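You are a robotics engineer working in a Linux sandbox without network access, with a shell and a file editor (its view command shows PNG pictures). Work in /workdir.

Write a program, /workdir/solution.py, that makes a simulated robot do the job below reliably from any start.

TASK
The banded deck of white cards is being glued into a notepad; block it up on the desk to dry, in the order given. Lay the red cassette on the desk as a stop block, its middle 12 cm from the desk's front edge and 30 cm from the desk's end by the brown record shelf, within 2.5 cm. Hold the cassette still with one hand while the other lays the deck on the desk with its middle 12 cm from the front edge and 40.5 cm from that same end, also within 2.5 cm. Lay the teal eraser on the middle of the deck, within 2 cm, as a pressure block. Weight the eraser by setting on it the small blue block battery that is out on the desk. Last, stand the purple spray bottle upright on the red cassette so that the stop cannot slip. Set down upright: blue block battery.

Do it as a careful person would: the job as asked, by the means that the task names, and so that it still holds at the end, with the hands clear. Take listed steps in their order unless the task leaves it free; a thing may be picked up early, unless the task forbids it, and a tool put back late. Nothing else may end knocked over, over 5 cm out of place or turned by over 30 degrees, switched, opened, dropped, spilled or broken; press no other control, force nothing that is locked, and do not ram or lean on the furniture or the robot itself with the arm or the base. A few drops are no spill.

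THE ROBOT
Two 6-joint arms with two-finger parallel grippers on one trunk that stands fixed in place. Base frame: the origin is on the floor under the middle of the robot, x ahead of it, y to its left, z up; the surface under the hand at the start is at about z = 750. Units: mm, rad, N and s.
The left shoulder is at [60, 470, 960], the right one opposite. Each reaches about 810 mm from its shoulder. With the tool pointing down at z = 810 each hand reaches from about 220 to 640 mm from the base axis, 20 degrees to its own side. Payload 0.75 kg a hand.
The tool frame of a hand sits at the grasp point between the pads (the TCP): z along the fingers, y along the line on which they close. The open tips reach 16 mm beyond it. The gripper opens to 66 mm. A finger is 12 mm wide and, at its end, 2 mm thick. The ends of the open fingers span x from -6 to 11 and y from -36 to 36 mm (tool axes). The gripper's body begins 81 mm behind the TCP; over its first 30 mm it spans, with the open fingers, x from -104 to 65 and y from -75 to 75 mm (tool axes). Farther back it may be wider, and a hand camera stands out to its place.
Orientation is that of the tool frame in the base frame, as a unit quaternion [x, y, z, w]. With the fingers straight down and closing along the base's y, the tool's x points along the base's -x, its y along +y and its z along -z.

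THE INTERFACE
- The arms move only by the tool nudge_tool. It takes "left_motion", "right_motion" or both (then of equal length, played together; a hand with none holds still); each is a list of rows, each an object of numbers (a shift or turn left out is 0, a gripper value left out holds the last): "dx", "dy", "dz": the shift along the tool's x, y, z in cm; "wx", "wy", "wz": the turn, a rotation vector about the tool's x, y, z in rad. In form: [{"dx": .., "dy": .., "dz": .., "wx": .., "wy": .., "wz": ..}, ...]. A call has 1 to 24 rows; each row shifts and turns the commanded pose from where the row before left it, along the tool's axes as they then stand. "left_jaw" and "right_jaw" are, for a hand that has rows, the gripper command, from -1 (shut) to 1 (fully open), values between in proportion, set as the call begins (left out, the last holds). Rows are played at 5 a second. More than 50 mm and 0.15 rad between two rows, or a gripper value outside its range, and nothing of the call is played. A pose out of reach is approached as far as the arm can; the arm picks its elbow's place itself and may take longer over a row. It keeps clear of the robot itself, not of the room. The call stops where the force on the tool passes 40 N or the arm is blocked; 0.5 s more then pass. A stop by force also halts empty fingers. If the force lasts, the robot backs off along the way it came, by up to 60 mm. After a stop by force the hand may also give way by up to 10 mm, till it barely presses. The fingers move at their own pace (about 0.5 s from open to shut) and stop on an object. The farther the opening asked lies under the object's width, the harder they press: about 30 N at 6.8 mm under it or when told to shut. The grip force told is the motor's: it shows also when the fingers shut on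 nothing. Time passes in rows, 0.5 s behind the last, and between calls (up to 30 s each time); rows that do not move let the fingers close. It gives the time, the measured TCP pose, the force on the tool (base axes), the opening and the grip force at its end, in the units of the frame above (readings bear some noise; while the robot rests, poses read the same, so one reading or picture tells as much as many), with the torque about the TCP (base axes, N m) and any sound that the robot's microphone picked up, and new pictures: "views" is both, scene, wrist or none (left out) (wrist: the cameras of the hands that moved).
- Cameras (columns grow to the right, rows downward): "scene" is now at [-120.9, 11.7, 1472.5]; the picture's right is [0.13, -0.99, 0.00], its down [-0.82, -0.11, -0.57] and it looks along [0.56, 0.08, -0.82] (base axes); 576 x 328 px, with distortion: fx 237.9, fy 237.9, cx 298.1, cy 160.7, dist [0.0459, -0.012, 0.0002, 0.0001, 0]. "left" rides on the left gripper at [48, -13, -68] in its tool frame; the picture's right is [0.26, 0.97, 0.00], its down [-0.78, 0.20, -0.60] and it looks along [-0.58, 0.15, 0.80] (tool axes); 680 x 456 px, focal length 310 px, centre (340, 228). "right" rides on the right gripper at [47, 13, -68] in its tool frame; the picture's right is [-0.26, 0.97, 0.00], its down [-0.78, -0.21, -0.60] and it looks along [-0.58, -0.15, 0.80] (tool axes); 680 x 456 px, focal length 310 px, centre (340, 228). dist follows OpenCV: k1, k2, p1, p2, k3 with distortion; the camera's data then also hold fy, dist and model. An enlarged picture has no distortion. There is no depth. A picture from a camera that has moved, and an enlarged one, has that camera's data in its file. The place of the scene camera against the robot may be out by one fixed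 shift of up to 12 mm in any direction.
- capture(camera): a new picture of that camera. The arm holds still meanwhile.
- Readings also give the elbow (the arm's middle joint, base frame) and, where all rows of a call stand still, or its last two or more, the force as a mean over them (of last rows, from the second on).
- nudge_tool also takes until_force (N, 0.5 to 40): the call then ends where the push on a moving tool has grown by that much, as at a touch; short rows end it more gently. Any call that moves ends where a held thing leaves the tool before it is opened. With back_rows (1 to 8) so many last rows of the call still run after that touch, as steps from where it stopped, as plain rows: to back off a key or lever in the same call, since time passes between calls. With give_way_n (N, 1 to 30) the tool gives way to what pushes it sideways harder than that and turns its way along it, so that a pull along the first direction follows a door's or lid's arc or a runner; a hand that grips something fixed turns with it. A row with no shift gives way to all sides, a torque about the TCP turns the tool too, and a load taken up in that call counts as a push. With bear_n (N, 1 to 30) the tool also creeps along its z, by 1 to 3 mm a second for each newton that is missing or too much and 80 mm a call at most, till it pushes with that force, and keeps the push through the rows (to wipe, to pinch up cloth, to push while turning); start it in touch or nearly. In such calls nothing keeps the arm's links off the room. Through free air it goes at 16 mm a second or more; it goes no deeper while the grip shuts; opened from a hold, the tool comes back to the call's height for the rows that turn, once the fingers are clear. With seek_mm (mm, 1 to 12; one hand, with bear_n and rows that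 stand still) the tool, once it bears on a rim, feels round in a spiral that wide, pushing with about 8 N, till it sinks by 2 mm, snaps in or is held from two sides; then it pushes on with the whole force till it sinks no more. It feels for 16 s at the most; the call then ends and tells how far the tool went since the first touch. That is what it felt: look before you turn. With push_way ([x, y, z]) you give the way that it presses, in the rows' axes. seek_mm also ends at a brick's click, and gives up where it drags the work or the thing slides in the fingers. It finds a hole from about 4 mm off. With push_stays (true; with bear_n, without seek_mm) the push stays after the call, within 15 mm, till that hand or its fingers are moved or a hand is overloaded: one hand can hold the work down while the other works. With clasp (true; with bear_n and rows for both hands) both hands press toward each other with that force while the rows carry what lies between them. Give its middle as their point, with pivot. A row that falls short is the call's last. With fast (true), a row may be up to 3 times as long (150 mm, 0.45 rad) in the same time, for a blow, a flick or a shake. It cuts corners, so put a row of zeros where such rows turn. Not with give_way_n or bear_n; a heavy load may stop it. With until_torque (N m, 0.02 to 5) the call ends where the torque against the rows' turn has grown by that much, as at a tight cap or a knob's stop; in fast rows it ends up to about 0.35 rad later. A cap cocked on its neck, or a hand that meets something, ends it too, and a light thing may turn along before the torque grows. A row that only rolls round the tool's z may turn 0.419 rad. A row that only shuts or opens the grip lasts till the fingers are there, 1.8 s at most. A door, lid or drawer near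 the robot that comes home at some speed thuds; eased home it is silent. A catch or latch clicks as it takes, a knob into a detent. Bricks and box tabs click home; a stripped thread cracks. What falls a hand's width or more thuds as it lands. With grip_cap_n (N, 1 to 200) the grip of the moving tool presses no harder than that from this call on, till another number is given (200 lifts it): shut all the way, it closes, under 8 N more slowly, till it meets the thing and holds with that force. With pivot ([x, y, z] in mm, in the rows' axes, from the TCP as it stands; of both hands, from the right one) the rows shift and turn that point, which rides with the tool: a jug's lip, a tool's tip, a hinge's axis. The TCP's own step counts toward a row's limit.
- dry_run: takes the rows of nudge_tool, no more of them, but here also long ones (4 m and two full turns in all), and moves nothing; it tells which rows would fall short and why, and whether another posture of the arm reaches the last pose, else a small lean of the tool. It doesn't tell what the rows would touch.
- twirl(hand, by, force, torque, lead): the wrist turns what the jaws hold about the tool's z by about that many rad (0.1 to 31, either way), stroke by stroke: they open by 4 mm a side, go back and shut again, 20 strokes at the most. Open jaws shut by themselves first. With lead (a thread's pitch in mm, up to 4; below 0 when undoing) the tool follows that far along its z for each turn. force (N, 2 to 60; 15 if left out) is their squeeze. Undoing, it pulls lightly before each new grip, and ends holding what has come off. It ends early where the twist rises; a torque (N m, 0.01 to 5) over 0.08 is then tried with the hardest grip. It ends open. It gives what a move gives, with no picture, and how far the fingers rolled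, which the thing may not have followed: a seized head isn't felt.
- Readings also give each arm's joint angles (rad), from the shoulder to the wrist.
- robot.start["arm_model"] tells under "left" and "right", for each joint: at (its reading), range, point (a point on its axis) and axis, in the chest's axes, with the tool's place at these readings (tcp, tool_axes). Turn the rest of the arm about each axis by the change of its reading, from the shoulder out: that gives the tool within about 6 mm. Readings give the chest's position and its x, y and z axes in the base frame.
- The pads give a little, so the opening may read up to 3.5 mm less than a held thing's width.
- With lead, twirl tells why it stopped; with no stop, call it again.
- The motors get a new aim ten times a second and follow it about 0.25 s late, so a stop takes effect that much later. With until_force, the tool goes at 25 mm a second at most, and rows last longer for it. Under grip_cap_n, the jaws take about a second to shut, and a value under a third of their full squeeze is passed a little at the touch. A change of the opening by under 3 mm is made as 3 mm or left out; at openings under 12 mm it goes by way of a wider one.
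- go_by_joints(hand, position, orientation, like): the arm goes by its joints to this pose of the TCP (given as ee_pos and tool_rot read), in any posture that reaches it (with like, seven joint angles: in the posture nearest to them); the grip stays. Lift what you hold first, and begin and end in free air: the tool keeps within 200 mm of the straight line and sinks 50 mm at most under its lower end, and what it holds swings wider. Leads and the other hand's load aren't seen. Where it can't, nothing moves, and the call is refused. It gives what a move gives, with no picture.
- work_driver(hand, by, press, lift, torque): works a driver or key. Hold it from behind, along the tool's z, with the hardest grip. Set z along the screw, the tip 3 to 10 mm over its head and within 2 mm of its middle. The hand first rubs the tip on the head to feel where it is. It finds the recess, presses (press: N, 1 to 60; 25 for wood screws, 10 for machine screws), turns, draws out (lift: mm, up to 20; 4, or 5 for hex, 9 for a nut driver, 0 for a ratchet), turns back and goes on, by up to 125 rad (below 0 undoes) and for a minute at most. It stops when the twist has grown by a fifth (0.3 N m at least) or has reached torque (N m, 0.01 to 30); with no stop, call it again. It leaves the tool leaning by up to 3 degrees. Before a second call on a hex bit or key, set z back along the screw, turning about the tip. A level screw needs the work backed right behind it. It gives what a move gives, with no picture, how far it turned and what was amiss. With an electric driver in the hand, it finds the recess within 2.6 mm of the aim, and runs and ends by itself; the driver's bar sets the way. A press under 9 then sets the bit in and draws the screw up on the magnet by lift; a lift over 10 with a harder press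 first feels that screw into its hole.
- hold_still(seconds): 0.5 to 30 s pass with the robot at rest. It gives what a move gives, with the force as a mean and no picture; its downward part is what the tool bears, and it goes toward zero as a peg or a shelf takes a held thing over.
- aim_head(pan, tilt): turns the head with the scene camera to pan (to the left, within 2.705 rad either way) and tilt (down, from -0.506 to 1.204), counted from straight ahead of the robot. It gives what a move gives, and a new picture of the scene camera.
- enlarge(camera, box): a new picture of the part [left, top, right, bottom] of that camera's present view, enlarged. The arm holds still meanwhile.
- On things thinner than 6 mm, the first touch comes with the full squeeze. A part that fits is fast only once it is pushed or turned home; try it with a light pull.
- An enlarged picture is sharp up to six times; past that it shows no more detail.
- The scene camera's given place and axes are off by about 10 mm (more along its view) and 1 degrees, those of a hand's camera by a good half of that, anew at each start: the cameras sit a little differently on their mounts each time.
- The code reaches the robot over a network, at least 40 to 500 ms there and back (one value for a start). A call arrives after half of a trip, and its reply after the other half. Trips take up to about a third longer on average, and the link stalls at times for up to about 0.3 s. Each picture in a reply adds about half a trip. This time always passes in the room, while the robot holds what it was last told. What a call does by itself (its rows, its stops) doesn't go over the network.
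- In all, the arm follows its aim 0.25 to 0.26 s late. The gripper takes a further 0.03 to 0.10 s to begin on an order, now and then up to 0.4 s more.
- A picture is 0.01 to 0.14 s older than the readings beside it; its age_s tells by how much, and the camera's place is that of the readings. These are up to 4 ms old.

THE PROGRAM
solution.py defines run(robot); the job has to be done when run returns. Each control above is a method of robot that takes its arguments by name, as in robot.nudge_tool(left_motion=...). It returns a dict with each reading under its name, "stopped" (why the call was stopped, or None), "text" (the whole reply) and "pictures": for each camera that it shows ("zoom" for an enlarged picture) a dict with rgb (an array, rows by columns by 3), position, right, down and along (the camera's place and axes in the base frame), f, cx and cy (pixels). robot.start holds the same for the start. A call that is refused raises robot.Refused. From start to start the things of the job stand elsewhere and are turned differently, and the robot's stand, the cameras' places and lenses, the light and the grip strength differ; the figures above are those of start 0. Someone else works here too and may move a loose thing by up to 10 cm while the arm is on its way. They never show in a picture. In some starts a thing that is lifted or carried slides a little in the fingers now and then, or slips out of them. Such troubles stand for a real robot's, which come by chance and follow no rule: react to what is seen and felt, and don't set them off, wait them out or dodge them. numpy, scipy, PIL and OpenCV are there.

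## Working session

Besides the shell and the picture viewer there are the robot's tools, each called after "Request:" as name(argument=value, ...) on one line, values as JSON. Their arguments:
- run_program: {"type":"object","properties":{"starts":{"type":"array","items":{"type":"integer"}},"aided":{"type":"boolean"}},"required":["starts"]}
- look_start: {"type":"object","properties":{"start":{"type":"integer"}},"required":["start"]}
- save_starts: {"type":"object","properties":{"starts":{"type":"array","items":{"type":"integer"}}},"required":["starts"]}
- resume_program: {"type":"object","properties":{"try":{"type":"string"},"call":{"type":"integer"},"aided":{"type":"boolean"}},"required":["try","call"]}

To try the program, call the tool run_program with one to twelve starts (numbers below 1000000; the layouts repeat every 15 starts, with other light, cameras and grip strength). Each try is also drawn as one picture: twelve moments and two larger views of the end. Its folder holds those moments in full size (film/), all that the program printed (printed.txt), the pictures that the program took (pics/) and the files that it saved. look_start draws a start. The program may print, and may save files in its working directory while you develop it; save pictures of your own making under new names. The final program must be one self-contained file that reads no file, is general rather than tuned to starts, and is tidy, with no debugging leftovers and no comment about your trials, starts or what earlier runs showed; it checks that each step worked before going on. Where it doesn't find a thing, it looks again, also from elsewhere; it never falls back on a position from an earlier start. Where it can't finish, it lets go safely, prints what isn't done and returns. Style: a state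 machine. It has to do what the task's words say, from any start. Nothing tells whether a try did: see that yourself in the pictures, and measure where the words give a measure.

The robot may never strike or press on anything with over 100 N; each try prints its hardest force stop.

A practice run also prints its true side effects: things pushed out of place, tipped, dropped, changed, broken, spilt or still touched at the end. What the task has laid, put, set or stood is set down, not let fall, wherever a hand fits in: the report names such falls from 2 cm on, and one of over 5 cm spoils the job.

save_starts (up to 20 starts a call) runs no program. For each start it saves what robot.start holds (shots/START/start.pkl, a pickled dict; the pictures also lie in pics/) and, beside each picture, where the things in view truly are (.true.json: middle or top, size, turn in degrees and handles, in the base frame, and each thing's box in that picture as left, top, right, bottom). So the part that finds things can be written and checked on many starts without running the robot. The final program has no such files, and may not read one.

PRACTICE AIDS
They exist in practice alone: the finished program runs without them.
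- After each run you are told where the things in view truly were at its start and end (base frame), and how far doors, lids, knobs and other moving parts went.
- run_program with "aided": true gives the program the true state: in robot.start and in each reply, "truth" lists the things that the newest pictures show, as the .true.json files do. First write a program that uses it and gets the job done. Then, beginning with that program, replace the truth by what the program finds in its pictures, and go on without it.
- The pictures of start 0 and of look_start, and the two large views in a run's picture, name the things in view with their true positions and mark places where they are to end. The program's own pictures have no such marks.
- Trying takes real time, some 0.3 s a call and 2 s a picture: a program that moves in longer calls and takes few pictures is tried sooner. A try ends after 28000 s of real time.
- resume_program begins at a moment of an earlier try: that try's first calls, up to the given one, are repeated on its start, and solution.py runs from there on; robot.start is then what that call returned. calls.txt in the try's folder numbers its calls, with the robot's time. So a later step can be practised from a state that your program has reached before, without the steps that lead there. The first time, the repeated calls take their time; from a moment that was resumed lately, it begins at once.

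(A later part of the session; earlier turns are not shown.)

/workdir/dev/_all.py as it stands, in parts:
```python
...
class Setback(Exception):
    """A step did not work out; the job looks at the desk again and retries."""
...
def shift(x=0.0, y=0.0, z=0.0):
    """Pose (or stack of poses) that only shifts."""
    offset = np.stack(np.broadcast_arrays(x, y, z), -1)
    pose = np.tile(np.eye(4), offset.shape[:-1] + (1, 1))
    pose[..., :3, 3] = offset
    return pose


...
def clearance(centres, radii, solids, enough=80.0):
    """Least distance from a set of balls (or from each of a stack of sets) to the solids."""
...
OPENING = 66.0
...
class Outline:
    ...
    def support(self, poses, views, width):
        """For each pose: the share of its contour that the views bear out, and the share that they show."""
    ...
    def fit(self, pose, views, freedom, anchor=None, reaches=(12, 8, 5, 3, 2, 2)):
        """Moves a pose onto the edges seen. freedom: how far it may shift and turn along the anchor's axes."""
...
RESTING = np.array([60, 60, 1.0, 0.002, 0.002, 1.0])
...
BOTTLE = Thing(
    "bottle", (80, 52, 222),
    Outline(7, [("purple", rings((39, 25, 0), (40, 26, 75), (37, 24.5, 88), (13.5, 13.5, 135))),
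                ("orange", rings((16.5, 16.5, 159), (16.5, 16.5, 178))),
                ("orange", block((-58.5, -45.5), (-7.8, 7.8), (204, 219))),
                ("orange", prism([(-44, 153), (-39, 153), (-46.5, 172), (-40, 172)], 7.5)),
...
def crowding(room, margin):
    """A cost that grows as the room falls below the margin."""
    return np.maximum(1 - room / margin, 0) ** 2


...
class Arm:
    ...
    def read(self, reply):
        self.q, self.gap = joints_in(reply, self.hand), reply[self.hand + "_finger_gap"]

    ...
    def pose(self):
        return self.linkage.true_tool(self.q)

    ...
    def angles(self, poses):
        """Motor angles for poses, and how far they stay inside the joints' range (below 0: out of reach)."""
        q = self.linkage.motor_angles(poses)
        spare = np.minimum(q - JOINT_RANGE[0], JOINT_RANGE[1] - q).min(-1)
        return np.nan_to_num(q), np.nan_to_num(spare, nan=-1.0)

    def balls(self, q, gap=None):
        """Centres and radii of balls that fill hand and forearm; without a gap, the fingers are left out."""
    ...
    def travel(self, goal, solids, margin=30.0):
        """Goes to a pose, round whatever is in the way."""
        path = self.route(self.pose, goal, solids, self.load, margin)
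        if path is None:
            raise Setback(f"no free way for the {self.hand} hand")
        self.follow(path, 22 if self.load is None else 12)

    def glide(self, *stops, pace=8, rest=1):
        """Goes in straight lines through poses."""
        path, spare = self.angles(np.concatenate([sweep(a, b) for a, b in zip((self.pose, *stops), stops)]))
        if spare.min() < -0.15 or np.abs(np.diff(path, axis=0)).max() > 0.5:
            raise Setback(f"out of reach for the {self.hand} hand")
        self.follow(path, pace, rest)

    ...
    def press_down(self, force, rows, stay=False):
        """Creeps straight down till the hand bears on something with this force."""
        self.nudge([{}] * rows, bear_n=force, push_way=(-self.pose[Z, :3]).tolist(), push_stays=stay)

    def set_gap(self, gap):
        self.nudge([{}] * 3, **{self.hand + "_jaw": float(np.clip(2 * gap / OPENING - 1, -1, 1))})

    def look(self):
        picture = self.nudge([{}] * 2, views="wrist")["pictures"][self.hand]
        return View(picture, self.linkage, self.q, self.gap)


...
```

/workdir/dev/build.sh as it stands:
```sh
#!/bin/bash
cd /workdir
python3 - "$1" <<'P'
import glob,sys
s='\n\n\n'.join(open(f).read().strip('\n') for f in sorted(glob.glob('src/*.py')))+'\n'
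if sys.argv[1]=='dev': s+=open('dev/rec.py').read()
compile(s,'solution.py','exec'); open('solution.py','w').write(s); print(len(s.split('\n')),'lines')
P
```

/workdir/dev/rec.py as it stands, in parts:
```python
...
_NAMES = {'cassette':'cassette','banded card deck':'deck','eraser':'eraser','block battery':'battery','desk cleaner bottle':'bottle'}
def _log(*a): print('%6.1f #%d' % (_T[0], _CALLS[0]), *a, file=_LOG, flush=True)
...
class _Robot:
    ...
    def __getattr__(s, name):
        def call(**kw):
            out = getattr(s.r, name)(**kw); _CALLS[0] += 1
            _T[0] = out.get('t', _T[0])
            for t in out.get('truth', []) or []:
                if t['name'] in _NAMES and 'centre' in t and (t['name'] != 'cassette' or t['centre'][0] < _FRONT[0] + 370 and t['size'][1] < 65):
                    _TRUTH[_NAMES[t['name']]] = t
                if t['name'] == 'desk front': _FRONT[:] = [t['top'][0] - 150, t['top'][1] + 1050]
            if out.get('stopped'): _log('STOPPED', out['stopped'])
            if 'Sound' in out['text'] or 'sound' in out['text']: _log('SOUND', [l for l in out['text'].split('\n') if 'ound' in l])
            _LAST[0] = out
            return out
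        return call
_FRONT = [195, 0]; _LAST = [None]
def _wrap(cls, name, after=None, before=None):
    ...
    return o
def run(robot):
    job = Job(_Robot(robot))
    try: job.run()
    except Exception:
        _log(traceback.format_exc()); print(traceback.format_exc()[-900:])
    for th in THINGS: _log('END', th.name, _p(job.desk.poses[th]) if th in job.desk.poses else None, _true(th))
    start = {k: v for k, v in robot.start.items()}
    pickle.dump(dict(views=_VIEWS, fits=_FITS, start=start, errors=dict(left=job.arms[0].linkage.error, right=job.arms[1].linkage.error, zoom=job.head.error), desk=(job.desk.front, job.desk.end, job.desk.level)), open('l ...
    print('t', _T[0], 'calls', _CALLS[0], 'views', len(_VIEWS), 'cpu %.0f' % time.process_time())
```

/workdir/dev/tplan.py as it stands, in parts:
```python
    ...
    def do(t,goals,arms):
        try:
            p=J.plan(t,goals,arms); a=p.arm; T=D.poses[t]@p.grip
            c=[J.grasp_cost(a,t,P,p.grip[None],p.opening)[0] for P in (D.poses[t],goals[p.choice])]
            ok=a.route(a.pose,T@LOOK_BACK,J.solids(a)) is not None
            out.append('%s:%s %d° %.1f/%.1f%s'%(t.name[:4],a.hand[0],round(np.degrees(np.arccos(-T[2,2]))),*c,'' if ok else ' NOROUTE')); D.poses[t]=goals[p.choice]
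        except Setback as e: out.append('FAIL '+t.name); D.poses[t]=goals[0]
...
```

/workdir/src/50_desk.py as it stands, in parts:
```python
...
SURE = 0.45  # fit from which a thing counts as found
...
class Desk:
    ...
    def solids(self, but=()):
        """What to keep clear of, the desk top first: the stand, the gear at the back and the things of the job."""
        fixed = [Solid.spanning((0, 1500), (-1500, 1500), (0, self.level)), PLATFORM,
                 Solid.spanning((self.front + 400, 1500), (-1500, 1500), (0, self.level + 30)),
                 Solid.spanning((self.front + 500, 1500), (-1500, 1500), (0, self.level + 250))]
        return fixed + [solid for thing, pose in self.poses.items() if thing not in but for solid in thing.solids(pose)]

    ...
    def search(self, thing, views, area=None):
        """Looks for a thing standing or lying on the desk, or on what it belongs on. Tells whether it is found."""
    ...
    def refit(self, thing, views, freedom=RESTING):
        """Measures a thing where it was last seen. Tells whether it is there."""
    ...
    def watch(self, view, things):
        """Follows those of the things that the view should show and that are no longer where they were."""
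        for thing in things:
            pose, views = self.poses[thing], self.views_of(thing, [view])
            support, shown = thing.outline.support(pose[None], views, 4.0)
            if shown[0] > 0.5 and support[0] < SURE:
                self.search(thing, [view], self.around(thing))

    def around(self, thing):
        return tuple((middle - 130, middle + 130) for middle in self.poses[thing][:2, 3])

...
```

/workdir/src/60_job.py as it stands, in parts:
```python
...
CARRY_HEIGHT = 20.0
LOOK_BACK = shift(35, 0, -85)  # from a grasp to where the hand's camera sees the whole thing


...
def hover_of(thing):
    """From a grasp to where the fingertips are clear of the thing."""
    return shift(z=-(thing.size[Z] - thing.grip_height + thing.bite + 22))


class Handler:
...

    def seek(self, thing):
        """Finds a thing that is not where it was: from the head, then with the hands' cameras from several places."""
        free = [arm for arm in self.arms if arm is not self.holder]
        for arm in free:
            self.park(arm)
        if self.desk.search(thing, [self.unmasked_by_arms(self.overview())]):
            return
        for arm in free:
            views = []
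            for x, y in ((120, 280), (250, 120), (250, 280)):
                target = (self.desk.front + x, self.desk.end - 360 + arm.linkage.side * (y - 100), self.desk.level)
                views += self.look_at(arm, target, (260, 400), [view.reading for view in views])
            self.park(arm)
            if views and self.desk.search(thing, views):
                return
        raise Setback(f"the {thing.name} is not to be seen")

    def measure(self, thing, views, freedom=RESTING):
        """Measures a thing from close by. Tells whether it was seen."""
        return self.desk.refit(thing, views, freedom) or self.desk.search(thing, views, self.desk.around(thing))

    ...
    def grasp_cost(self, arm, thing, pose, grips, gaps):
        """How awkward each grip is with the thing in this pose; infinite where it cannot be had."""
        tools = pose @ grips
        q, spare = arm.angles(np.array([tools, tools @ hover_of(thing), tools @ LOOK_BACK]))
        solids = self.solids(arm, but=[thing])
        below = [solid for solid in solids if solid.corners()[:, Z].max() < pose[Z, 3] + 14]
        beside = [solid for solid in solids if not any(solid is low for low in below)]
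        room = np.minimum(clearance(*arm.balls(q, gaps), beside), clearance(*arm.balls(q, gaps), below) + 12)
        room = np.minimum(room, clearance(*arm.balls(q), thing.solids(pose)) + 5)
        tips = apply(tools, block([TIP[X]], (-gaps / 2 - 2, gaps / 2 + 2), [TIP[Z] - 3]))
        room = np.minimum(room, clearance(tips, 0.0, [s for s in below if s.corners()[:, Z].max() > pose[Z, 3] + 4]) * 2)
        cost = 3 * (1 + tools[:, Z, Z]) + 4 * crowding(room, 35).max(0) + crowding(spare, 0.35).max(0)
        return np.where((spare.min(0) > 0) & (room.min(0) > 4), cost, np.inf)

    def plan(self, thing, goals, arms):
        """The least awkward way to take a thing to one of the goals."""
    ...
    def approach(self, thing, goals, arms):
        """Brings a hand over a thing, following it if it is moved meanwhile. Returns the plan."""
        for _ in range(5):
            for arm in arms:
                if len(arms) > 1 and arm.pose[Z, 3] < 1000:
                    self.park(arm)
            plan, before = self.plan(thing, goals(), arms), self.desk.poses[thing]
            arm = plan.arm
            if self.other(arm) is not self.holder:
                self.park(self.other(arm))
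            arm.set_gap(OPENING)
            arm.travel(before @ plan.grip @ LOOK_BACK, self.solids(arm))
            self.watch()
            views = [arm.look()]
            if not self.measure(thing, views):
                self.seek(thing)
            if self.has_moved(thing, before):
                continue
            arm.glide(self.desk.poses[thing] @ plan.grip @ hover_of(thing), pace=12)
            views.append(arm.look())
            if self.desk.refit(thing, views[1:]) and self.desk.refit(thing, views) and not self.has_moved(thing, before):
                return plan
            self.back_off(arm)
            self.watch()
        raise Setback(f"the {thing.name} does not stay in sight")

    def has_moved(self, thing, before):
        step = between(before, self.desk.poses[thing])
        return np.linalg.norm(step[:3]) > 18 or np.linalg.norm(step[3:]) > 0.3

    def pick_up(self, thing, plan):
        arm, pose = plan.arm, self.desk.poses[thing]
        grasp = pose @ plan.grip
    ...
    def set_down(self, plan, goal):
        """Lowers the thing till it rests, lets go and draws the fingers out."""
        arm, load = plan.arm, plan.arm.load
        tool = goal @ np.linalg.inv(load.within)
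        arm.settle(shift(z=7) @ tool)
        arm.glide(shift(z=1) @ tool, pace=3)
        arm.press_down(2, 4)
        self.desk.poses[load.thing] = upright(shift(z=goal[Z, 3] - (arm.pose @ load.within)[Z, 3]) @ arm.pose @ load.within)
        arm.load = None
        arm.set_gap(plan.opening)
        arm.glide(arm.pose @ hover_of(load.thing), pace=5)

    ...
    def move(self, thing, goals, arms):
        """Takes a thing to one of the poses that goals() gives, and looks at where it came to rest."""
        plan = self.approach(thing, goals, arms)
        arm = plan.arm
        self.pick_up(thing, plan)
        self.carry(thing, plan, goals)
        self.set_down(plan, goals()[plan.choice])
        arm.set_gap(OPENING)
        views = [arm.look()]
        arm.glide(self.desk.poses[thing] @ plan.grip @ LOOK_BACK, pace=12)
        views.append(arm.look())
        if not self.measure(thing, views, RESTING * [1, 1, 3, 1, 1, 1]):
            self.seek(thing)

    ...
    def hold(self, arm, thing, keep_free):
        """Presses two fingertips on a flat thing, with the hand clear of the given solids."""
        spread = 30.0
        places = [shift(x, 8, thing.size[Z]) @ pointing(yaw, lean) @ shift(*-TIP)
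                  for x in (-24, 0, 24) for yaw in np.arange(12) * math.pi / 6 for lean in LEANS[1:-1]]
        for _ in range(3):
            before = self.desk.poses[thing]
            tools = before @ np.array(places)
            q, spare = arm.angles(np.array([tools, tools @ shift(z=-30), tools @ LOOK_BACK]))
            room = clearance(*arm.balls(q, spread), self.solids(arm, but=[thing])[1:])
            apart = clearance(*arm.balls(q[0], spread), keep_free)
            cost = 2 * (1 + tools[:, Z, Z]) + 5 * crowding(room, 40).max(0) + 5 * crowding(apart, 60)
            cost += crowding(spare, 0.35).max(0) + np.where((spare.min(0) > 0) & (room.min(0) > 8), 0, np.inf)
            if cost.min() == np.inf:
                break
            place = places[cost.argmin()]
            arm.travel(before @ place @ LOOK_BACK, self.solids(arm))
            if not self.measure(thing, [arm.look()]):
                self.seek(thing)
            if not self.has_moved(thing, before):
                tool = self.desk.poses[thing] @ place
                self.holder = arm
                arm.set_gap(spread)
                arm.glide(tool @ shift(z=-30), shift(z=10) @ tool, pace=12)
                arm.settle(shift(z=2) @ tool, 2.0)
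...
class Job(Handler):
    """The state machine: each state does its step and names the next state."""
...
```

View /workdir/view/w.png

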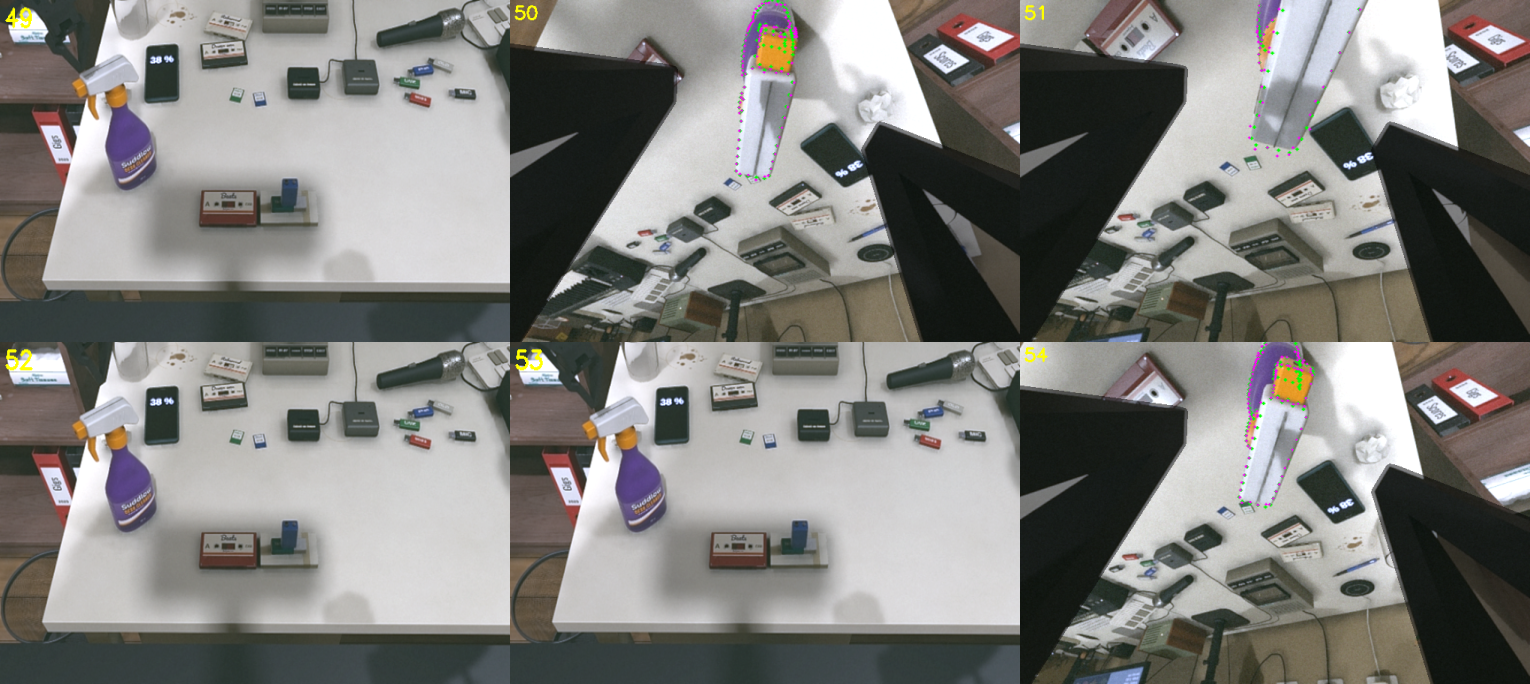

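```bash
cd /workdir && python3 - <<'P'
import re
p='src/60_job.py'; s=open(p).read()
s=s.replace('''LOOK_BACK = shift(35, 0, -85)  # from a grasp to where the hand's camera sees the whole thing
''','''# From a grasp to where the hand's camera sees the whole thing, the best first.
VANTAGES = shift([35, 0, 60, -35, 45, 0], 0, [-85, -85, -60, -80, -52, -56])
''')
s=s.replace('''    def seek(self, thing):''','''    def vantage(self, arm, grasp):
        """A pose near a grasp from which to look at the thing."""
        q, spare = arm.angles(grasp @ VANTAGES)
        room = clearance(*arm.balls(q, OPENING), self.solids(arm))
        merit = np.minimum(spare, 0.05) / 0.05 + np.minimum(room, 15) / 15 - 0.01 * np.arange(len(VANTAGES))
        return grasp @ VANTAGES[merit.argmax()]

    def seek(self, thing):''')
s=s.replace('''tools @ hover_of(thing), tools @ LOOK_BACK]))
        solids''','''tools @ hover_of(thing)]))
        solids''')
s=s.replace('''crowding(spare, 0.35).max(0)
        return np.where((spare''','''crowding(spare, 0.35).max(0)
        cost += 0.5 * (arm.angles(tools @ VANTAGES[0])[1] < 0.05)
        return np.where((spare''')
old=s[s.index('            arm.set_gap(OPENING)\n            arm.travel(before @ plan.grip @ LOOK_BACK'):s.index('        raise Setback(f"the {thing.name} does not stay in sight")')]
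new='''            arm.set_gap(OPENING)
            vantage = self.vantage(arm, before @ plan.grip)
            arm.travel(vantage, self.solids(arm))
            self.watch()
            views = [arm.look()]
            if not self.measure(thing, views):
                self.seek(thing)
                continue
            if self.has_moved(thing, before):
                continue
            arm.glide(self.desk.poses[thing] @ plan.grip @ hover_of(thing), pace=12)
            if thing is BOTTLE:
                return plan
            views.append(arm.look())
            if self.desk.refit(thing, views[1:]):
                self.desk.refit(thing, views)
                return plan
            arm.glide(vantage, pace=12)
            if self.measure(thing, [arm.look()]) and not self.has_moved(thing, before):
                arm.glide(self.desk.poses[thing] @ plan.grip @ hover_of(thing), pace=12)
                return plan
'''
s=s.replace(old,new)
s=s.replace('arm.glide(self.desk.poses[thing] @ plan.grip @ LOOK_BACK, pace=12)','arm.glide(self.vantage(arm, self.desk.poses[thing] @ plan.grip), pace=12)')
s=s.replace('tools @ shift(z=-30), tools @ LOOK_BACK]))','tools @ shift(z=-30), tools @ VANTAGES[0]]))')
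s=s.replace('arm.travel(before @ place @ LOOK_BACK, self.solids(arm))','arm.travel(before @ place @ VANTAGES[0], self.solids(arm))')
s=s.replace('arm.press_down(2, 4)','arm.press_down(2, 6)')
open(p,'w').write(s)
p='src/50_desk.py'; s=open(p).read()
old=s[s.index('            support, shown = thing.outline.support(pose[None], views, 4.0)\n            if shown'):s.index('    def around(')]
new='''            if thing.outline.support(pose[None], views, 1.5)[1][0] > 0.5:
                seen = thing.outline.fit(pose, views, RESTING)
                if thing.outline.support(seen[None], views, 1.5)[0][0] < SURE:
                    self.search(thing, [view], self.around(thing))
                elif np.linalg.norm(seen[:3, 3] - pose[:3, 3]) > 12:
                    self.poses[thing] = seen

'''
s=s.replace(old,new)
open(p,'w').write(s)
p='dev/rec.py'; s=open(p).read()
s=s.replace("            _LAST[0] = out\n","            _LAST[0] = out\n            if 't' in out: _NUDGES.append((name, kw, {k: v for k, v in out.items() if k not in ('pictures', 'text', 'truth')}))\n")
s=s.replace("_FRONT = [195, 0];","_NUDGES = []; _FRONT = [195, 0];")
s=s.replace("dict(views=_VIEWS,","dict(nudges=_NUDGES, views=_VIEWS,")
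s=s.replace("                    _TRUTH[_NAMES[t['name']]] = t\n","""                    o = _TRUTH.get(_NAMES[t['name']])
                    if o and not _HELD(_NAMES[t['name']]) and np.linalg.norm(np.subtract(o['centre'], t['centre'])) > 8: _log('TRULY MOVED', t['name'], o['centre'], o['yaw'], '->', t['centre'], t['yaw'], t['tilt'])
                    _TRUTH[_NAMES[t['name']]] = t
""")
s=s.replace("def run(robot):\n    job = Job(_Robot(robot))","_JOB = []\ndef _HELD(n): return any(a.load and a.load.thing.name == n for j in _JOB for a in j.arms)\ndef run(robot):\n    job = Job(_Robot(robot)); _JOB.append(job)")
open(p,'w').write(s)
s=open('dev/tplan.py').read().replace('T@LOOK_BACK','J.vantage(a,T)').replace('LOOK_BACK','VANTAGES[0]'); open('dev/tplan.py','w').write(s)
P
grep -n LOOK_BACK src/*.py; dev/build.sh dev && python3 dev/tplan.py 0
```

```text
1598 lines
0  cass:l 10° 1.8/0.6 | hold 30° | deck:r 0° 0.9/0.4 | eras:r 0° 0.3/0.3 | batt:r 20° 0.3/0.2 | bott:l 0° 0.0/0.0 1s
1  cass:l 0° 0.4/0.4 | hold 20° | deck:r 20° 0.5/0.6 | eras:r 20° 0.9/0.6 | batt:l 40° 1.6/0.7 | bott:l 20° 0.2/0.2 0s
2  cass:l 20° 1.1/0.8 | hold 30° | deck:r 0° 0.4/0.4 | eras:r 0° 0.3/0.3 | batt:r 20° 0.3/0.2 | bott:l 30° 0.4/0.4 1s
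3  cass:l 0° 0.4/0.4 | hold 20° | deck:r 0° 0.4/0.4 | eras:r 0° 0.4/0.3 | batt:l 10° 0.7/0.5 | bott:l 10° 0.0/0.0 0s
4  cass:l 20° 0.6/0.6 | hold 20° | deck:r 10° 0.5/0.5 | eras:r 10° 0.4/0.4 | batt:l 10° 0.8/0.1 | bott:l 0° 0.0/0.0 1s
5  cass:l 20° 1.5/0.9 | hold 40° | deck:r 10° 0.4/0.5 | eras:r 10° 0.5/0.4 | batt:l 10° 1.2/0.1 | bott:l 0° 0.0/0.0 1s
6  cass:l 10° 0.4/0.4 | hold 20° | deck:r 0° 0.4/0.4 | eras:r 0° 0.3/0.3 | batt:r 20° 0.3/0.2 | bott:l 10° 0.0/0.0 1s
7  cass:l 10° 0.5/0.8 | hold 20° | deck:r 20° 0.5/0.6 | eras:r 20° 0.8/0.6 | batt:l 30° 0.9/0.5 | bott:l 40° 1.9/0.7 1s
8  cass:l 10° 0.4/0.5 | hold 30° | deck:r 0° 0.4/0.4 | eras:r 0° 0.3/0.3 | batt:r 20° 0.3/0.2 | bott:l 20° 0.2/0.2 1s
9  cass:l 10° 0.4/0.5 | hold 20° | deck:r 0° 0.4/0.4 | eras:r 0° 0.3/0.3 | batt:r 10° 0.2/0.0 | bott:l 20° 0.2/0.2 1s
10  cass:l 0° 0.5/0.6 | hold 30° | deck:r 0° 0.4/0.5 | eras:r 10° 0.6/0.4 | batt:r 30° 0.6/0.4 | bott:l 10° 0.0/0.3 1s
11  cass:l 10° 0.4/0.5 | hold 20° | deck:r 0° 0.4/0.4 | eras:r 0° 0.3/0.3 | batt:l 30° 0.7/0.7 | bott:l 20° 0.2/0.2 1s
12  cass:l 0° 0.4/0.7 | hold 40° | deck:r 0° 0.4/0.4 | eras:r 0° 0.3/0.3 | batt:r 40° 1.9/0.7 | bott:l 40° 1.0/0.7 1s
13  cass:l 20° 0.7/1.7 | hold 20° | deck:r 0° 2.2/0.4 | eras:r 0° 0.3/0.3 | batt:l 10° 0.1/0.1 | bott:l 0° 0.0/0.0 1s
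14  cass:l 0° 0.4/0.4 | hold 20° | deck:r 0° 0.4/0.4 | eras:r 0° 0.4/0.3 | batt:l 10° 0.4/0.2 | bott:l 0° 0.0/0.0 0s
```

Request:
run_program(starts=[3,7,13], aided=true)

```text
start 3: the program ran to its end; ended at 466 s after 217 calls; force stops 0; side effects: none; picture: runs/007_start3/film.png
truly, at the start (base frame, mm): cassette middle [332.0, 147.0, 755.0], turned -90.0 degrees; desk front top [395.0, -700.0, 750.0], turned -90.0 degrees; banded card deck middle [304.0, -210.0, 755.0], turned -90.0 degrees; eraser middle [474.0, -163.0, 756.0], turned -90.0 degrees; block battery middle [478.0, 57.0, 774.0], turned 88.0 degrees; desk cleaner bottle middle [433.0, 228.0, 862.0], turned -49.0 degrees; desk cleaner bottle trigger middle [413.0, 251.0, 930.0], turned to -0.0 degrees (shut 0.0, open 20.0); card reader middle [635.0, -100.0, 763.0], turned -90.0 degrees; memory card middle [606.0, -9.0, 751.0], turned -80.0 degrees; usb dock middle [650.0, -220.0, 764.0], turned -90.0 degrees; usb stick middle [605.0, -334.0, 754.0], turned -20.0 degrees; reader cord middle [683.0, -167.0, 754.0]; memory card middle [616.0, 38.0, 751.0], turned -105.0 degrees; usb stick middle [647.0, -320.0, 754.0], turned -12.0 degrees; usb stick middle [678.0, -355.0, 754.0], turned 10.0 degrees; microphone receiver middle [619.0, -430.0, 754.0], turned -5.0 degrees
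truly, at the end (base frame, mm): cassette middle [377.0, 46.0, 755.0], turned -90.0 degrees; desk front top [395.0, -700.0, 750.0], turned -90.0 degrees; banded card deck middle [371.0, -57.0, 755.0], turned -90.0 degrees; eraser middle [372.0, -57.0, 767.0], turned -91.0 degrees; block battery middle [375.0, -59.0, 797.0], turned 89.0 degrees; desk cleaner bottle middle [372.0, 62.0, 872.0], turned -90.0 degrees; desk cleaner bottle trigger middle [372.0, 92.0, 940.0], turned to -0.0 degrees (shut 0.0, open 20.0)
truly, parts that move: desk cleaner bottle trigger turns from 0 (shut) to 20 (open) degrees: -0 at the start, -0 to -0 on the way, -0 at the end; tape rewind key slides from 0 (shut) to 2 (open) mm: -0 at the start, -0 to -0 on the way, -0 at the end; tape play key slides from 0 (shut) to 2 (open) mm: -0 at the start, -0 to -0 on the way, -0 at the end; top drawer unit drawer slides from 0 (shut) to 455 (open) mm: 0 at the start, 0 to 0 on the way, 0 at the end; pitch wheel turns from -40 (shut) to 40 (open) degrees: -0 at the start, -0 to -0 on the way, -0 at the end; tape forward key slides from 0 (shut) to 2 (open) mm: -0 at the start, -0 to -0 on the way, -0 at the end; tape stop key slides from 0 (shut) to 2 (open) mm: -0 at the start, -0 to -0 on the way, -0 at the end; tape eject key slides from 0 (shut) to 2 (open) mm: -0 at the start, -0 to -0 on the way, -0 at the end
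done
t 466.0 calls 217 views 61 cpu 22

start 7: the program ran to its end; ended at 487 s after 231 calls; force stops 0; side effects: spray tipped; picture: runs/007_start7/film.png
truly, at the start (base frame, mm): cassette middle [430.0, 174.0, 755.0], turned -90.0 degrees; desk front top [445.0, -650.0, 750.0], turned -90.0 degrees; banded card deck middle [416.0, -123.0, 755.0], turned -90.0 degrees; eraser middle [526.0, -102.0, 756.0], turned -90.0 degrees; block battery middle [508.0, 101.0, 774.0], turned 66.0 degrees; desk cleaner bottle middle [565.0, 231.0, 862.0], turned -107.0 degrees; desk cleaner bottle trigger middle [573.0, 260.0, 930.0], turned to -0.0 degrees (shut 0.0, open 20.0)
truly, at the end (base frame, mm): cassette middle [418.0, 97.0, 755.0], turned -90.0 degrees; desk front top [445.0, -650.0, 750.0], turned -90.0 degrees; banded card deck middle [415.0, -7.0, 755.0], turned -90.0 degrees; eraser middle [416.0, -5.0, 767.0], turned -89.0 degrees; block battery middle [414.0, -10.0, 797.0], turned 90.0 degrees; desk cleaner bottle middle [421.0, 292.0, 792.0], turned -41.0 degrees; desk cleaner bottle trigger middle [417.0, 362.0, 767.0], turned to -0.0 degrees (shut 0.0, open 20.0)
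truly, parts that move: desk cleaner bottle trigger turns from 0 (shut) to 20 (open) degrees: -0 at the start, -0 to -0 on the way, -0 at the end; tape rewind key slides from 0 (shut) to 2 (open) mm: -0 at the start, -0 to -0 on the way, -0 at the end; top drawer unit drawer slides from 0 (shut) to 455 (open) mm: 0 at the start, 0 to 0 on the way, 0 at the end; pitch wheel turns from -40 (shut) to 40 (open) degrees: -0 at the start, -0 to -0 on the way, -0 at the end; tape stop key slides from 0 (shut) to 2 (open) mm: -0 at the start, -0 to -0 on the way, -0 at the end; tape play key slides from 0 (shut) to 2 (open) mm: -0 at the start, -0 to -0 on the way, -0 at the end; tape forward key slides from 0 (shut) to 2 (open) mm: -0 at the start, -0 to -0 on the way, -0 at the end; tape eject key slides from 0 (shut) to 2 (open) mm: -0 at the start, -0 to -0 on the way, -0 at the end
STAND_BOTTLE: the bottle is not to be seen
done
t 483.7 calls 231 views 69 cpu 30

start 13: the program ran to its end; ended at 512 s after 243 calls; force stops 0; side effects: none; picture: runs/007_start13/film.png
truly, at the start (base frame, mm): cassette middle [277.0, 150.0, 755.0], turned -90.0 degrees; desk front top [345.0, -700.0, 750.0], turned -90.0 degrees; banded card deck middle [258.0, -129.0, 755.0], turned -90.0 degrees; eraser middle [418.0, -121.0, 756.0], turned -90.0 degrees; block battery middle [395.0, 64.0, 774.0], turned 44.0 degrees; desk cleaner bottle middle [422.0, 246.0, 862.0], turned -175.0 degrees; memory card middle [556.0, -9.0, 751.0], turned -80.0 degrees; card reader middle [585.0, -100.0, 763.0], turned -90.0 degrees; memory card middle [566.0, 38.0, 751.0], turned -105.0 degrees; mobile phone middle [620.0, 200.0, 754.0], turned -84.0 degrees; usb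 dock middle [600.0, -220.0, 764.0], turned -90.0 degrees; reader cord middle [633.0, -167.0, 754.0]; usb stick middle [555.0, -334.0, 754.0], turned -20.0 degrees; usb stick middle [597.0, -320.0, 754.0], turned -12.0 degrees; cassette middle [670.0, 70.0, 755.0], turned -82.0 degrees
truly, at the end (base frame, mm): cassette middle [322.0, 50.0, 755.0], turned -91.0 degrees; desk front top [345.0, -700.0, 750.0], turned -90.0 degrees; banded card deck middle [320.0, -60.0, 755.0], turned -90.0 degrees; eraser middle [320.0, -56.0, 767.0], turned -90.0 degrees; block battery middle [322.0, -61.0, 797.0], turned 90.0 degrees; desk cleaner bottle middle [327.0, 52.0, 872.0], turned -90.0 degrees; desk cleaner bottle trigger middle [327.0, 83.0, 940.0], turned to -0.0 degrees (shut 0.0, open 20.0); pitch wheel middle [555.0, -565.0, 790.0], turned to -0.0 degrees (shut -40.0, open 40.0); volume slider middle [555.0, -627.0, 813.0], slid to 22.0 (shut 0.0, open 44.0); modulation wheel middle [556.0, -595.0, 790.0], turned to -0.0 degrees (shut 0.0, open 80.0)
truly, parts that move: pitch wheel turns from -40 (shut) to 40 (open) degrees: -0 at the start, -0 to -0 on the way, -0 at the end; volume slider slides from 0 (shut) to 44 (open) mm: 22 at the start, 22 to 22 on the way, 22 at the end; modulation wheel turns from 0 (shut) to 80 (open) degrees: -0 at the start, -0 to -0 on the way, -0 at the end; desk cleaner bottle trigger turns from 0 (shut) to 20 (open) degrees: -0 at the start, -0 to -0 on the way, -0 at the end; tape rewind key slides from 0 (shut) to 2 (open) mm: -0 at the start, -0 to -0 on the way, -0 at the end; tape play key slides from 0 (shut) to 2 (open) mm: -0 at the start, -0 to -0 on the way, -0 at the end; tape forward key slides from 0 (shut) to 2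 (open) mm: -0 at the start, -0 to -0 on the way, -0 at the end; tape stop key slides from 0 (shut) to 2 (open) mm: -0 at the start, -0 to -0 on the way, -0 at the end
LAY_CASSETTE: missed the cassette
done
t 511.6 calls 243 views 64 cpu 24
```

```bash
cd /workdir && for s in 3 7 13; do echo == $s; grep "TRULY\|STOPP\|SOUND\|RECOV\|corner\|load\|END" runs/007_start$s/dbg.txt | cut -c1-190; done; sed -n '/PLAN bottle/,$p' runs/007_start7/dbg.txt | grep -v "    find" | cut -c1-200 | head -50
```

```text
== 3
 137.5 #47 corner True 251.0 349.0 750.0 true [245.0, 350.0]
 137.5 #47 corner True 253.0 348.0 752.5 true [245.0, 350.0]
 180.2 #64 load cassette [ 0.2 -0.6  1.4 -0.3 -0.6  0. ] (338.5 144.6 770.3 y-90.2 t0.7) true(338.0 147.0 767 y-90 t1) gap 62.4
 184.1 #66 load cassette [ 0.  -0.6  1.4 -0.4 -0.5  0. ] (372.9 47.9 774.1 y-90.3 t0.0) true(372.0 50.0 771 y-91 t1) gap 62.4
 246.4 #99 load deck [-1.  -1.6  5.4 -0.2  0.2 -0.2] (304.5 -208.5 777.9 y-90.2 t0.5) true(303.0 -208.0 770 y-90 t0) gap 56.9
 251.4 #101 load deck [-0.5 -0.9  3.6  0.6 -5.4 -1. ] (371.9 -60.2 768.2 y-90.7 t5.8) true(371.0 -60.0 763 y-90 t0) gap 56.9
 301.2 #125 TRULY MOVED eraser [474.0, -163.0, 756.0] -90.0 -> [420.0, -213.0, 756.0] -87.0 0
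 339.2 #147 load eraser [-1.4  0.2 -2.1 -0.1 10.7  0.1] (423.4 -213.6 768.8 y-87.3 t10.7) true(421.0 -213.0 767 y-87 t0) gap 20.8
 344.1 #149 load eraser [-1.8  0.7 -1.8 -0.1 12.2  0.6] (373.1 -57.8 771.6 y-89.0 t1.0) true(371.0 -56.0 765 y-90 t11) gap 20.8
 387.9 #174 load battery [ -0.3   1.9 -10.1  -0.5   0.2   0.1] (478.6 58.1 766.5 y87.8 t0.8) true(477.0 59.0 763 y87 t1) gap 25.5
 393.0 #176 load battery [ -0.3   1.9 -10.6  -0.2  -0.1   0. ] (372.9 -59.9 791.5 y89.3 t0.6) true(371.0 -57.0 788 y88 t1) gap 25.5
 437.2 #201 load bottle [-2.  0.  0. -0. -0.  0.] (433.2 223.7 763.0 y-48.6 t1.2) true(435.2 222.8 759 y-49 t1) gap 23.7
 442.5 #203 load bottle [ 5.7  0.7  8.   0.1 -3.2 -0.4] (380.4 41.6 782.2 y-90.5 t2.7) true(377.0 48.5 771 y-90 t1) gap 23.7
 466.0 #217 END cassette (374.1 46.3 752.5 y-90.5 t0.0) true(377.0 46.0 750 y-90 t0)
 466.0 #217 END deck (372.9 -57.5 751.4 y-89.7 t0.0) true(371.0 -57.0 750 y-90 t0)
 466.0 #217 END eraser (373.6 -59.7 763.6 y-89.8 t0.0) true(372.0 -57.0 761 y-91 t0)
 466.0 #217 END battery (377.6 -61.9 775.4 y89.0 t0.0) true(375.0 -59.0 773 y89 t0)
 466.0 #217 END bottle (373.1 49.9 760.0 y-91.0 t0.0) true(372.0 52.5 759 y-90 t0)
== 7
 128.2 #46 corner True 300.0 399.0 750.0 true [295.0, 400.0]
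 128.2 #46 corner True 299.0 400.0 748.7 true [295.0, 400.0]
 169.9 #63 load cassette [-1.  -0.5  0.6 -0.  -0.9  0.2] (436.8 175.1 766.3 y-90.0 t1.0) true(437.0 175.0 767 y-90 t0) gap 62.4
 173.3 #65 load cassette [-0.9 -0.5  0.6 -0.1 -0.9  0.2] (417.4 100.1 770.0 y-90.5 t0.5) true(418.0 100.0 770 y-90 t1) gap 62.4
 219.3 #93 load deck [ 0.5  0.1  0.6 -0.2  0.  -0.3] (414.1 -123.4 764.1 y-90.1 t1.0) true(414.0 -124.0 766 y-90 t1) gap 56.8
 223.3 #95 load deck [ 0.6  0.   0.7 -0.3 -0.1 -0.3] (421.1 -8.8 773.7 y-90.1 t0.6) true(421.0 -9.0 775 y-90 t1) gap 56.8
 280.4 #126 load eraser [ 1.4 -0.4 -0.4  0.  -0.   0.2] (524.5 -104.4 762.6 y-90.4 t0.4) true(525.0 -102.0 764 y-90 t0) gap 21.0
 285.2 #128 load eraser [ 1.2 -0.3 -0.6 -0.1  0.3  0.3] (421.1 -8.7 767.1 y-90.3 t0.3) true(421.0 -6.0 768 y-90 t1) gap 21.0
 354.2 #166 load battery [-0.2  0.   0.1 -1.1 -0.1 -0.1] (507.1 103.7 776.6 y66.7 t0.3) true(507.0 104.0 778 y67 t1) gap 25.5
 358.9 #168 load battery [-0.2 -1.6  0.3 -3.2 -0.1 -0.2] (418.7 -7.9 788.5 y89.9 t2.8) true(417.0 -8.0 790 y90 t0) gap 25.5
 407.4 #196 load bottle [29.1  1.  -1.2  0.3 -7.2 -1.3] (553.0 196.6 761.1 y-108.1 t6.8) true(561.2 222.9 765 y-107 t0) gap 23.8
 413.9 #198 load bottle [34.4  0.9  1.3  0.4 -8.8 -1.4] (417.1 96.2 763.7 y-90.5 t0.7) true(417.2 113.5 765 y-89 t8) gap 23.8
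 420.3 #203 TRULY MOVED desk cleaner bottle [420.0, 122.0, 877.0] -89.0 -> [421.0, 292.0, 792.0] -41.0 85
 483.7 #228 RECOVER after the bottle is not to be seen
 483.7 #231 END cassette (418.9 97.8 748.9 y-90.2 t0.0) true(418.0 97.0 750 y-90 t0)
 483.7 #231 END deck (421.0 -6.2 748.1 y-90.2 t0.0) true(415.0 -7.0 750 y-90 t0)
 483.7 #231 END eraser (416.0 -7.8 762.1 y-89.6 t0.0) true(416.0 -5.0 761 y-89 t0)
 483.7 #231 END battery (412.9 -9.9 771.8 y90.6 t0.0) true(414.0 -10.0 773 y90 t0)
 483.7 #231 END bottle (422.6 96.9 758.4 y-90.0 t0.0) true(428.2 285.8 730 y-41 t85)
== 13
 125.7 #46 corner True 202.0 348.0 750.0 true [195.0, 350.0]
 125.7 #46 corner True 201.0 348.0 748.0 true [195.0, 350.0]
 166.2 #60 TRULY MOVED cassette [277.0, 150.0, 755.0] -90.0 -> [268.0, 158.0, 755.0] -92.0 0
 167.9 #61 TRULY MOVED cassette [268.0, 158.0, 755.0] -92.0 -> [245.0, 159.0, 755.0] -95.0 0
 167.9 #61 RECOVER after missed the cassette
 170.6 #63 TRULY MOVED cassette [245.0, 159.0, 755.0] -95.0 -> [269.0, 159.0, 755.0] -93.0 0
 172.7 #64 TRULY MOVED cassette [269.0, 159.0, 755.0] -93.0 -> [269.0, 147.0, 755.0] -95.0 0
 210.7 #83 TRULY MOVED cassette [269.0, 147.0, 755.0] -95.0 -> [260.0, 149.0, 755.0] -95.0 0
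 215.2 #86 load cassette [-0.  -0.3 -0.6  0.3  0.4 -0.1] (252.6 143.6 754.4 y-94.3 t1.3) true(253.0 144.0 756 y-95 t2) gap 62.4
 219.4 #88 load cassette [-0.1 -0.3 -0.6  0.6  0.2 -0.1] (320.6 48.8 772.0 y-90.2 t0.1) true(320.0 49.0 775 y-90 t0) gap 62.4
 285.1 #123 load deck [-1.7  0.   1.2 -0.   0.   0. ] (259.4 -128.7 767.8 y-89.9 t0.2) true(257.0 -129.0 770 y-90 t0) gap 56.9
 288.9 #125 load deck [-1.7  0.   1.2 -0.   0.   0. ] (319.6 -59.8 767.5 y-89.5 t0.3) true(319.0 -60.0 770 y-90 t0) gap 56.9
 350.9 #159 load eraser [-0.3 -0.   0.9  0.1  0.6 -0.4] (413.8 -122.2 763.8 y-90.1 t0.8) true(414.0 -122.0 766 y-90 t0) gap 20.9
 355.0 #161 load eraser [ 0.4  0.1  0.3  0.1  3.1 -0.2] (323.3 -61.1 767.8 y-90.2 t2.6) true(323.0 -60.0 770 y-90 t1) gap 20.9
 420.8 #196 load battery [-1.7 -0.3  0.9 -0.1  1.5 -0. ] (393.7 65.6 775.5 y-136.9 t1.4) true(393.0 67.0 779 y43 t0) gap 16.3
 426.6 #198 load battery [-2.1 -1.4 -2.   0.3 -2.9 -0.2] (321.1 -57.4 782.2 y-90.9 t4.6) true(321.0 -55.0 789 y89 t2) gap 16.3
 478.2 #226 load bottle [-3.5 -4.6 -5.4 -1.6  1.  -0.8] (410.9 250.5 755.9 y-175.6 t2.2) true(410.5 247.2 759 y-175 t1) gap 23.8
 488.7 #229 load bottle [-3.5 -4.6 -5.4 -1.6  1.  -0.8] (325.3 47.6 766.4 y-90.7 t1.0) true(324.0 47.5 771 y-90 t2) gap 23.8
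 511.6 #243 END cassette (322.4 45.3 746.3 y-90.4 t0.0) true(322.0 50.0 750 y-91 t0)
 511.6 #243 END deck (320.5 -58.9 747.2 y-90.1 t0.0) true(320.0 -60.0 750 y-90 t0)
 511.6 #243 END eraser (321.2 -59.2 758.2 y-89.9 t0.0) true(320.0 -56.0 761 y-90 t0)
 511.6 #243 END battery (323.2 -63.2 767.1 y-88.0 t0.0) true(322.0 -61.0 773 y90 t0)
 511.6 #243 END bottle (328.0 39.1 753.2 y-90.6 t0.0) true(327.0 42.5 759 y-90 t0)
 384.6 #182 PLAN bottle left (562.4 226.0 954.0 y-103.5 t30.0) -> (418.9 102.4 963.8 y-90.2 t30.0) 24
 385.8 #183   gap left 66.0 66.1 (196.1 425.4 1102.0 y151.6 t1.9)
 391.2 #184   travel left (569.0 253.2 1002.5 y-103.5 t30.0) err [  3.1   0.6 -11.9] q [0.21 0.77 0.69 0.56 1.68 1.65] gap 66.1
 391.2 #185   view 52 zoom
 392.4 #186   view 53 left
 392.4 #186 refit bottle [53] True (562.9 223.2 748.3 y-106.5 t0.0) true(562.2 221.9 750 y-107 t0) sup 0.64 shown 0.93
 393.8 #187   glide left (571.4 252.6 998.7 y-106.5 t30.0) err [-1.4 -1.9 -0.7] [-0.4 -0.1 -0.3] dq [ 4.  4. -6. -1.  7. 10.] F [-29.0, 6.4, -8.0] gap 66.1
 393.8 #187 PICK_UP bottle
 395.2 #188   gap left 56 56.0 (569.9 250.8 998.6 y-106.4 t29.9)
 396.8 #189   glide left (569.1 244.9 984.8 y-106.5 t30.0) err [-0.5 -0.2 -5.6] [-0.7  0.3 -0.4] dq [-1. 11.  1.  5.  3.  1.] F [31.8, -6.7, 4.8] gap 56.0
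 398.1 #190   glide left (569.1 244.9 984.8 y-106.5 t30.0) err [ 0.2 -0.5 -0. ] [ 0.3  0.3 -0.1] dq [-1. -4. 10.  5. -9. -2.] F [3.2, -0.4, -6.6] gap 56.0
 400.3 #191   glide left (564.0 227.7 953.6 y-106.5 t30.0) err [-0.   0.2  2.9] [ 0.2 -0.3  0.2] dq [ 1. -5. -2. -5.  2.  2.] F [19.7, -5.1, 3.8] gap 56.0
 401.7 #192   glide left (564.0 227.7 953.6 y-106.5 t30.0) err [0.6 1.4 0.3] [ 0.1 -0.2 -0.1] dq [-2. -1. -0. -3. -0.  0.] F [-13.7, 3.3, 0.1] gap 56.0
 403.1 #193   glide left (564.0 227.7 953.6 y-106.5 t30.0) err [-0.6  0.  -1.2] [-0.1 -0.2 -0. ] dq [ 1. -1.  5. -3. -2.  0.] F [0.5, 1.3, 1.8] gap 56.0
 404.4 #194   gap left 0 23.8 (563.0 227.1 952.1 y-106.5 t30.0)
 406.4 #195   glide left (563.0 227.1 972.5 y-106.5 t30.0) err [ 0.2  0.2 -4.6] [-0.3 -0.4  0.1] dq [ 2.  6.  2. -8. -3. -4.] F [-29.6, 8.6, -11.0] gap 23.8
 407.4 #196   view 54 left
 407.4 #196 load bottle [29.1  1.  -1.2  0.3 -7.2 -1.3] (553.0 196.6 761.1 y-108.1 t6.8) true(561.2 222.9 765 y-107 t0) gap 23.8
 412.9 #197   travel left (418.7 105.4 977.8 y-88.7 t22.8) err [-0.3  0.1 -7. ] q [0.67 0.37 1.4  0.35 1.14 2.2 ] gap 23.8
 413.9 #198   view 55 left
 413.9 #198 load bottle [34.4  0.9  1.3  0.4 -8.8 -1.4] (417.1 96.2 763.7 y-90.5 t0.7) true(417.2 113.5 765 y-89 t8) gap 23.8
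 413.9 #198 refit cassette [55] False (418.9 97.8 748.9 y-90.2 t0.0) true(418.0 97.0 750 y-90 t0) sup 0.00 shown 0.00
 413.9 #199   view 56 zoom
 413.9 #199 search cassette [56] False (418.9 97.8 748.9 y-90.2 t0.0) true(418.0 97.0 750 y-90 t0) sup 0.41 shown 1.00
 413.9 #199 SET_DOWN
 415.6 #200   glide left (418.9 105.0 973.0 y-88.6 t21.2) err [-0.4  0.1  0.6] [ 0.1  0.2 -0. ] dq [-1. -4.  5.  3. -4. -2.] F [-10.4, 8.7, -11.3] gap 23.8
 417.2 #201   glide left (418.9 105.0 967.0 y-88.6 t21.2) err [ 0.7 -0.5  5.7] [0.6 0.2 0.2] dq [ 1. -8. -6. -5.  2.  4.] F [3.2, -2.3, 1.3] gap 23.8
 419.0 #202   pressed left (419.6 105.0 964.3 y-88.8 t21.4) F [5.4, -1.6, 4.3] gap 23.8
 420.3 #203 TRULY MOVED desk cleaner bottle [420.0, 122.0, 877.0] -89.0 -> [421.0, 292.0, 792.0] -41.0 85
 420.3 #203   gap left 56 55.7 (419.4 103.6 964.6 y-88.8 t21.7)
 423.5 #204   glide left (418.4 122.8 1012.9 y-88.8 t21.7) err [1.  0.4 2.9] [ 0.2  0.7 -0.1] dq [-5. -6.  2. 10. -5. -6.] F [-0.5, -0.3, -8.7] gap 55.7
 424.9 #205   gap left 66.0 65.8 (419.9 124.3 1016.5 y-89.0 t22.1)
 425.9 #206   view 57 left
 427.7 #207   glide left (422.6 113.7 1054.9 y-90.0 t30.0) err [ 0.4  0.7 -1.3] [-0.1 -0.1 -0.4] dq [-1.  1.  2. -0.  0.  5.] F [-0.5, -0.8, -8.6] gap 65.8
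 428.7 #208   view 58 left
 428.7 #208 refit bottle [57, 58] False (422.6 96.9 758.4 y-90.0 t0.0) true(428.2 285.8 730 y-41 t85) sup -0.05 shown 1.98
 428.7 #208 search bottle [57, 58] False (422.6 96.9 758.4 y-90.0 t0.0) true(428.2 285.8 730 y-41 t85) sup -0.05 shown 1.98
 428.7 #208 SEEK bottle
 436.2 #210   travel left (200.0 420.0 1100.0 y151.4 t0.0) err [-3.6  1.4  2.9] q [ 0.32 -0.72  2.03  0.04  1.8  -0.13] gap 65.8
 436.2 #211   view 59 zoom
 436.2 #211 search bottle [59] False (422.6 96.9 758.4 y-90.0 t0.0) true(428.2 285.8 730 y-41 t85) sup 0.01 shown 1.00
 440.6 #213   view 60 left
 444.9 #215   view 61 left
 453.1 #218   view 62 left
 460.3 #220   travel left (200.0 420.0 1100.0 y151.4 t0.0) err [-3.9 -2.9  3.2] q [ 0.36 -0.72  2.03  0.03  1.8  -0.09] gap 65.8
 460.3 #220 search bottle [60, 61, 62] False (422.6 96.9 758.4 y-90.0 t0.0) true(428.2 285.8 730 y-41 t85) sup -0.04 shown 2.28
 465.9 #222   view 63 right
 470.4 #224   view 64 right
 478.9 #227   view 65 right
 483.7 #228   travel right (250.0 -450.0 1080.0 y-151.4 t0.0) err [-4.3  1.5  3.6] q [ 0.09 -0.59  2.03  0.04  1.68 -0.47] gap 65.8
```

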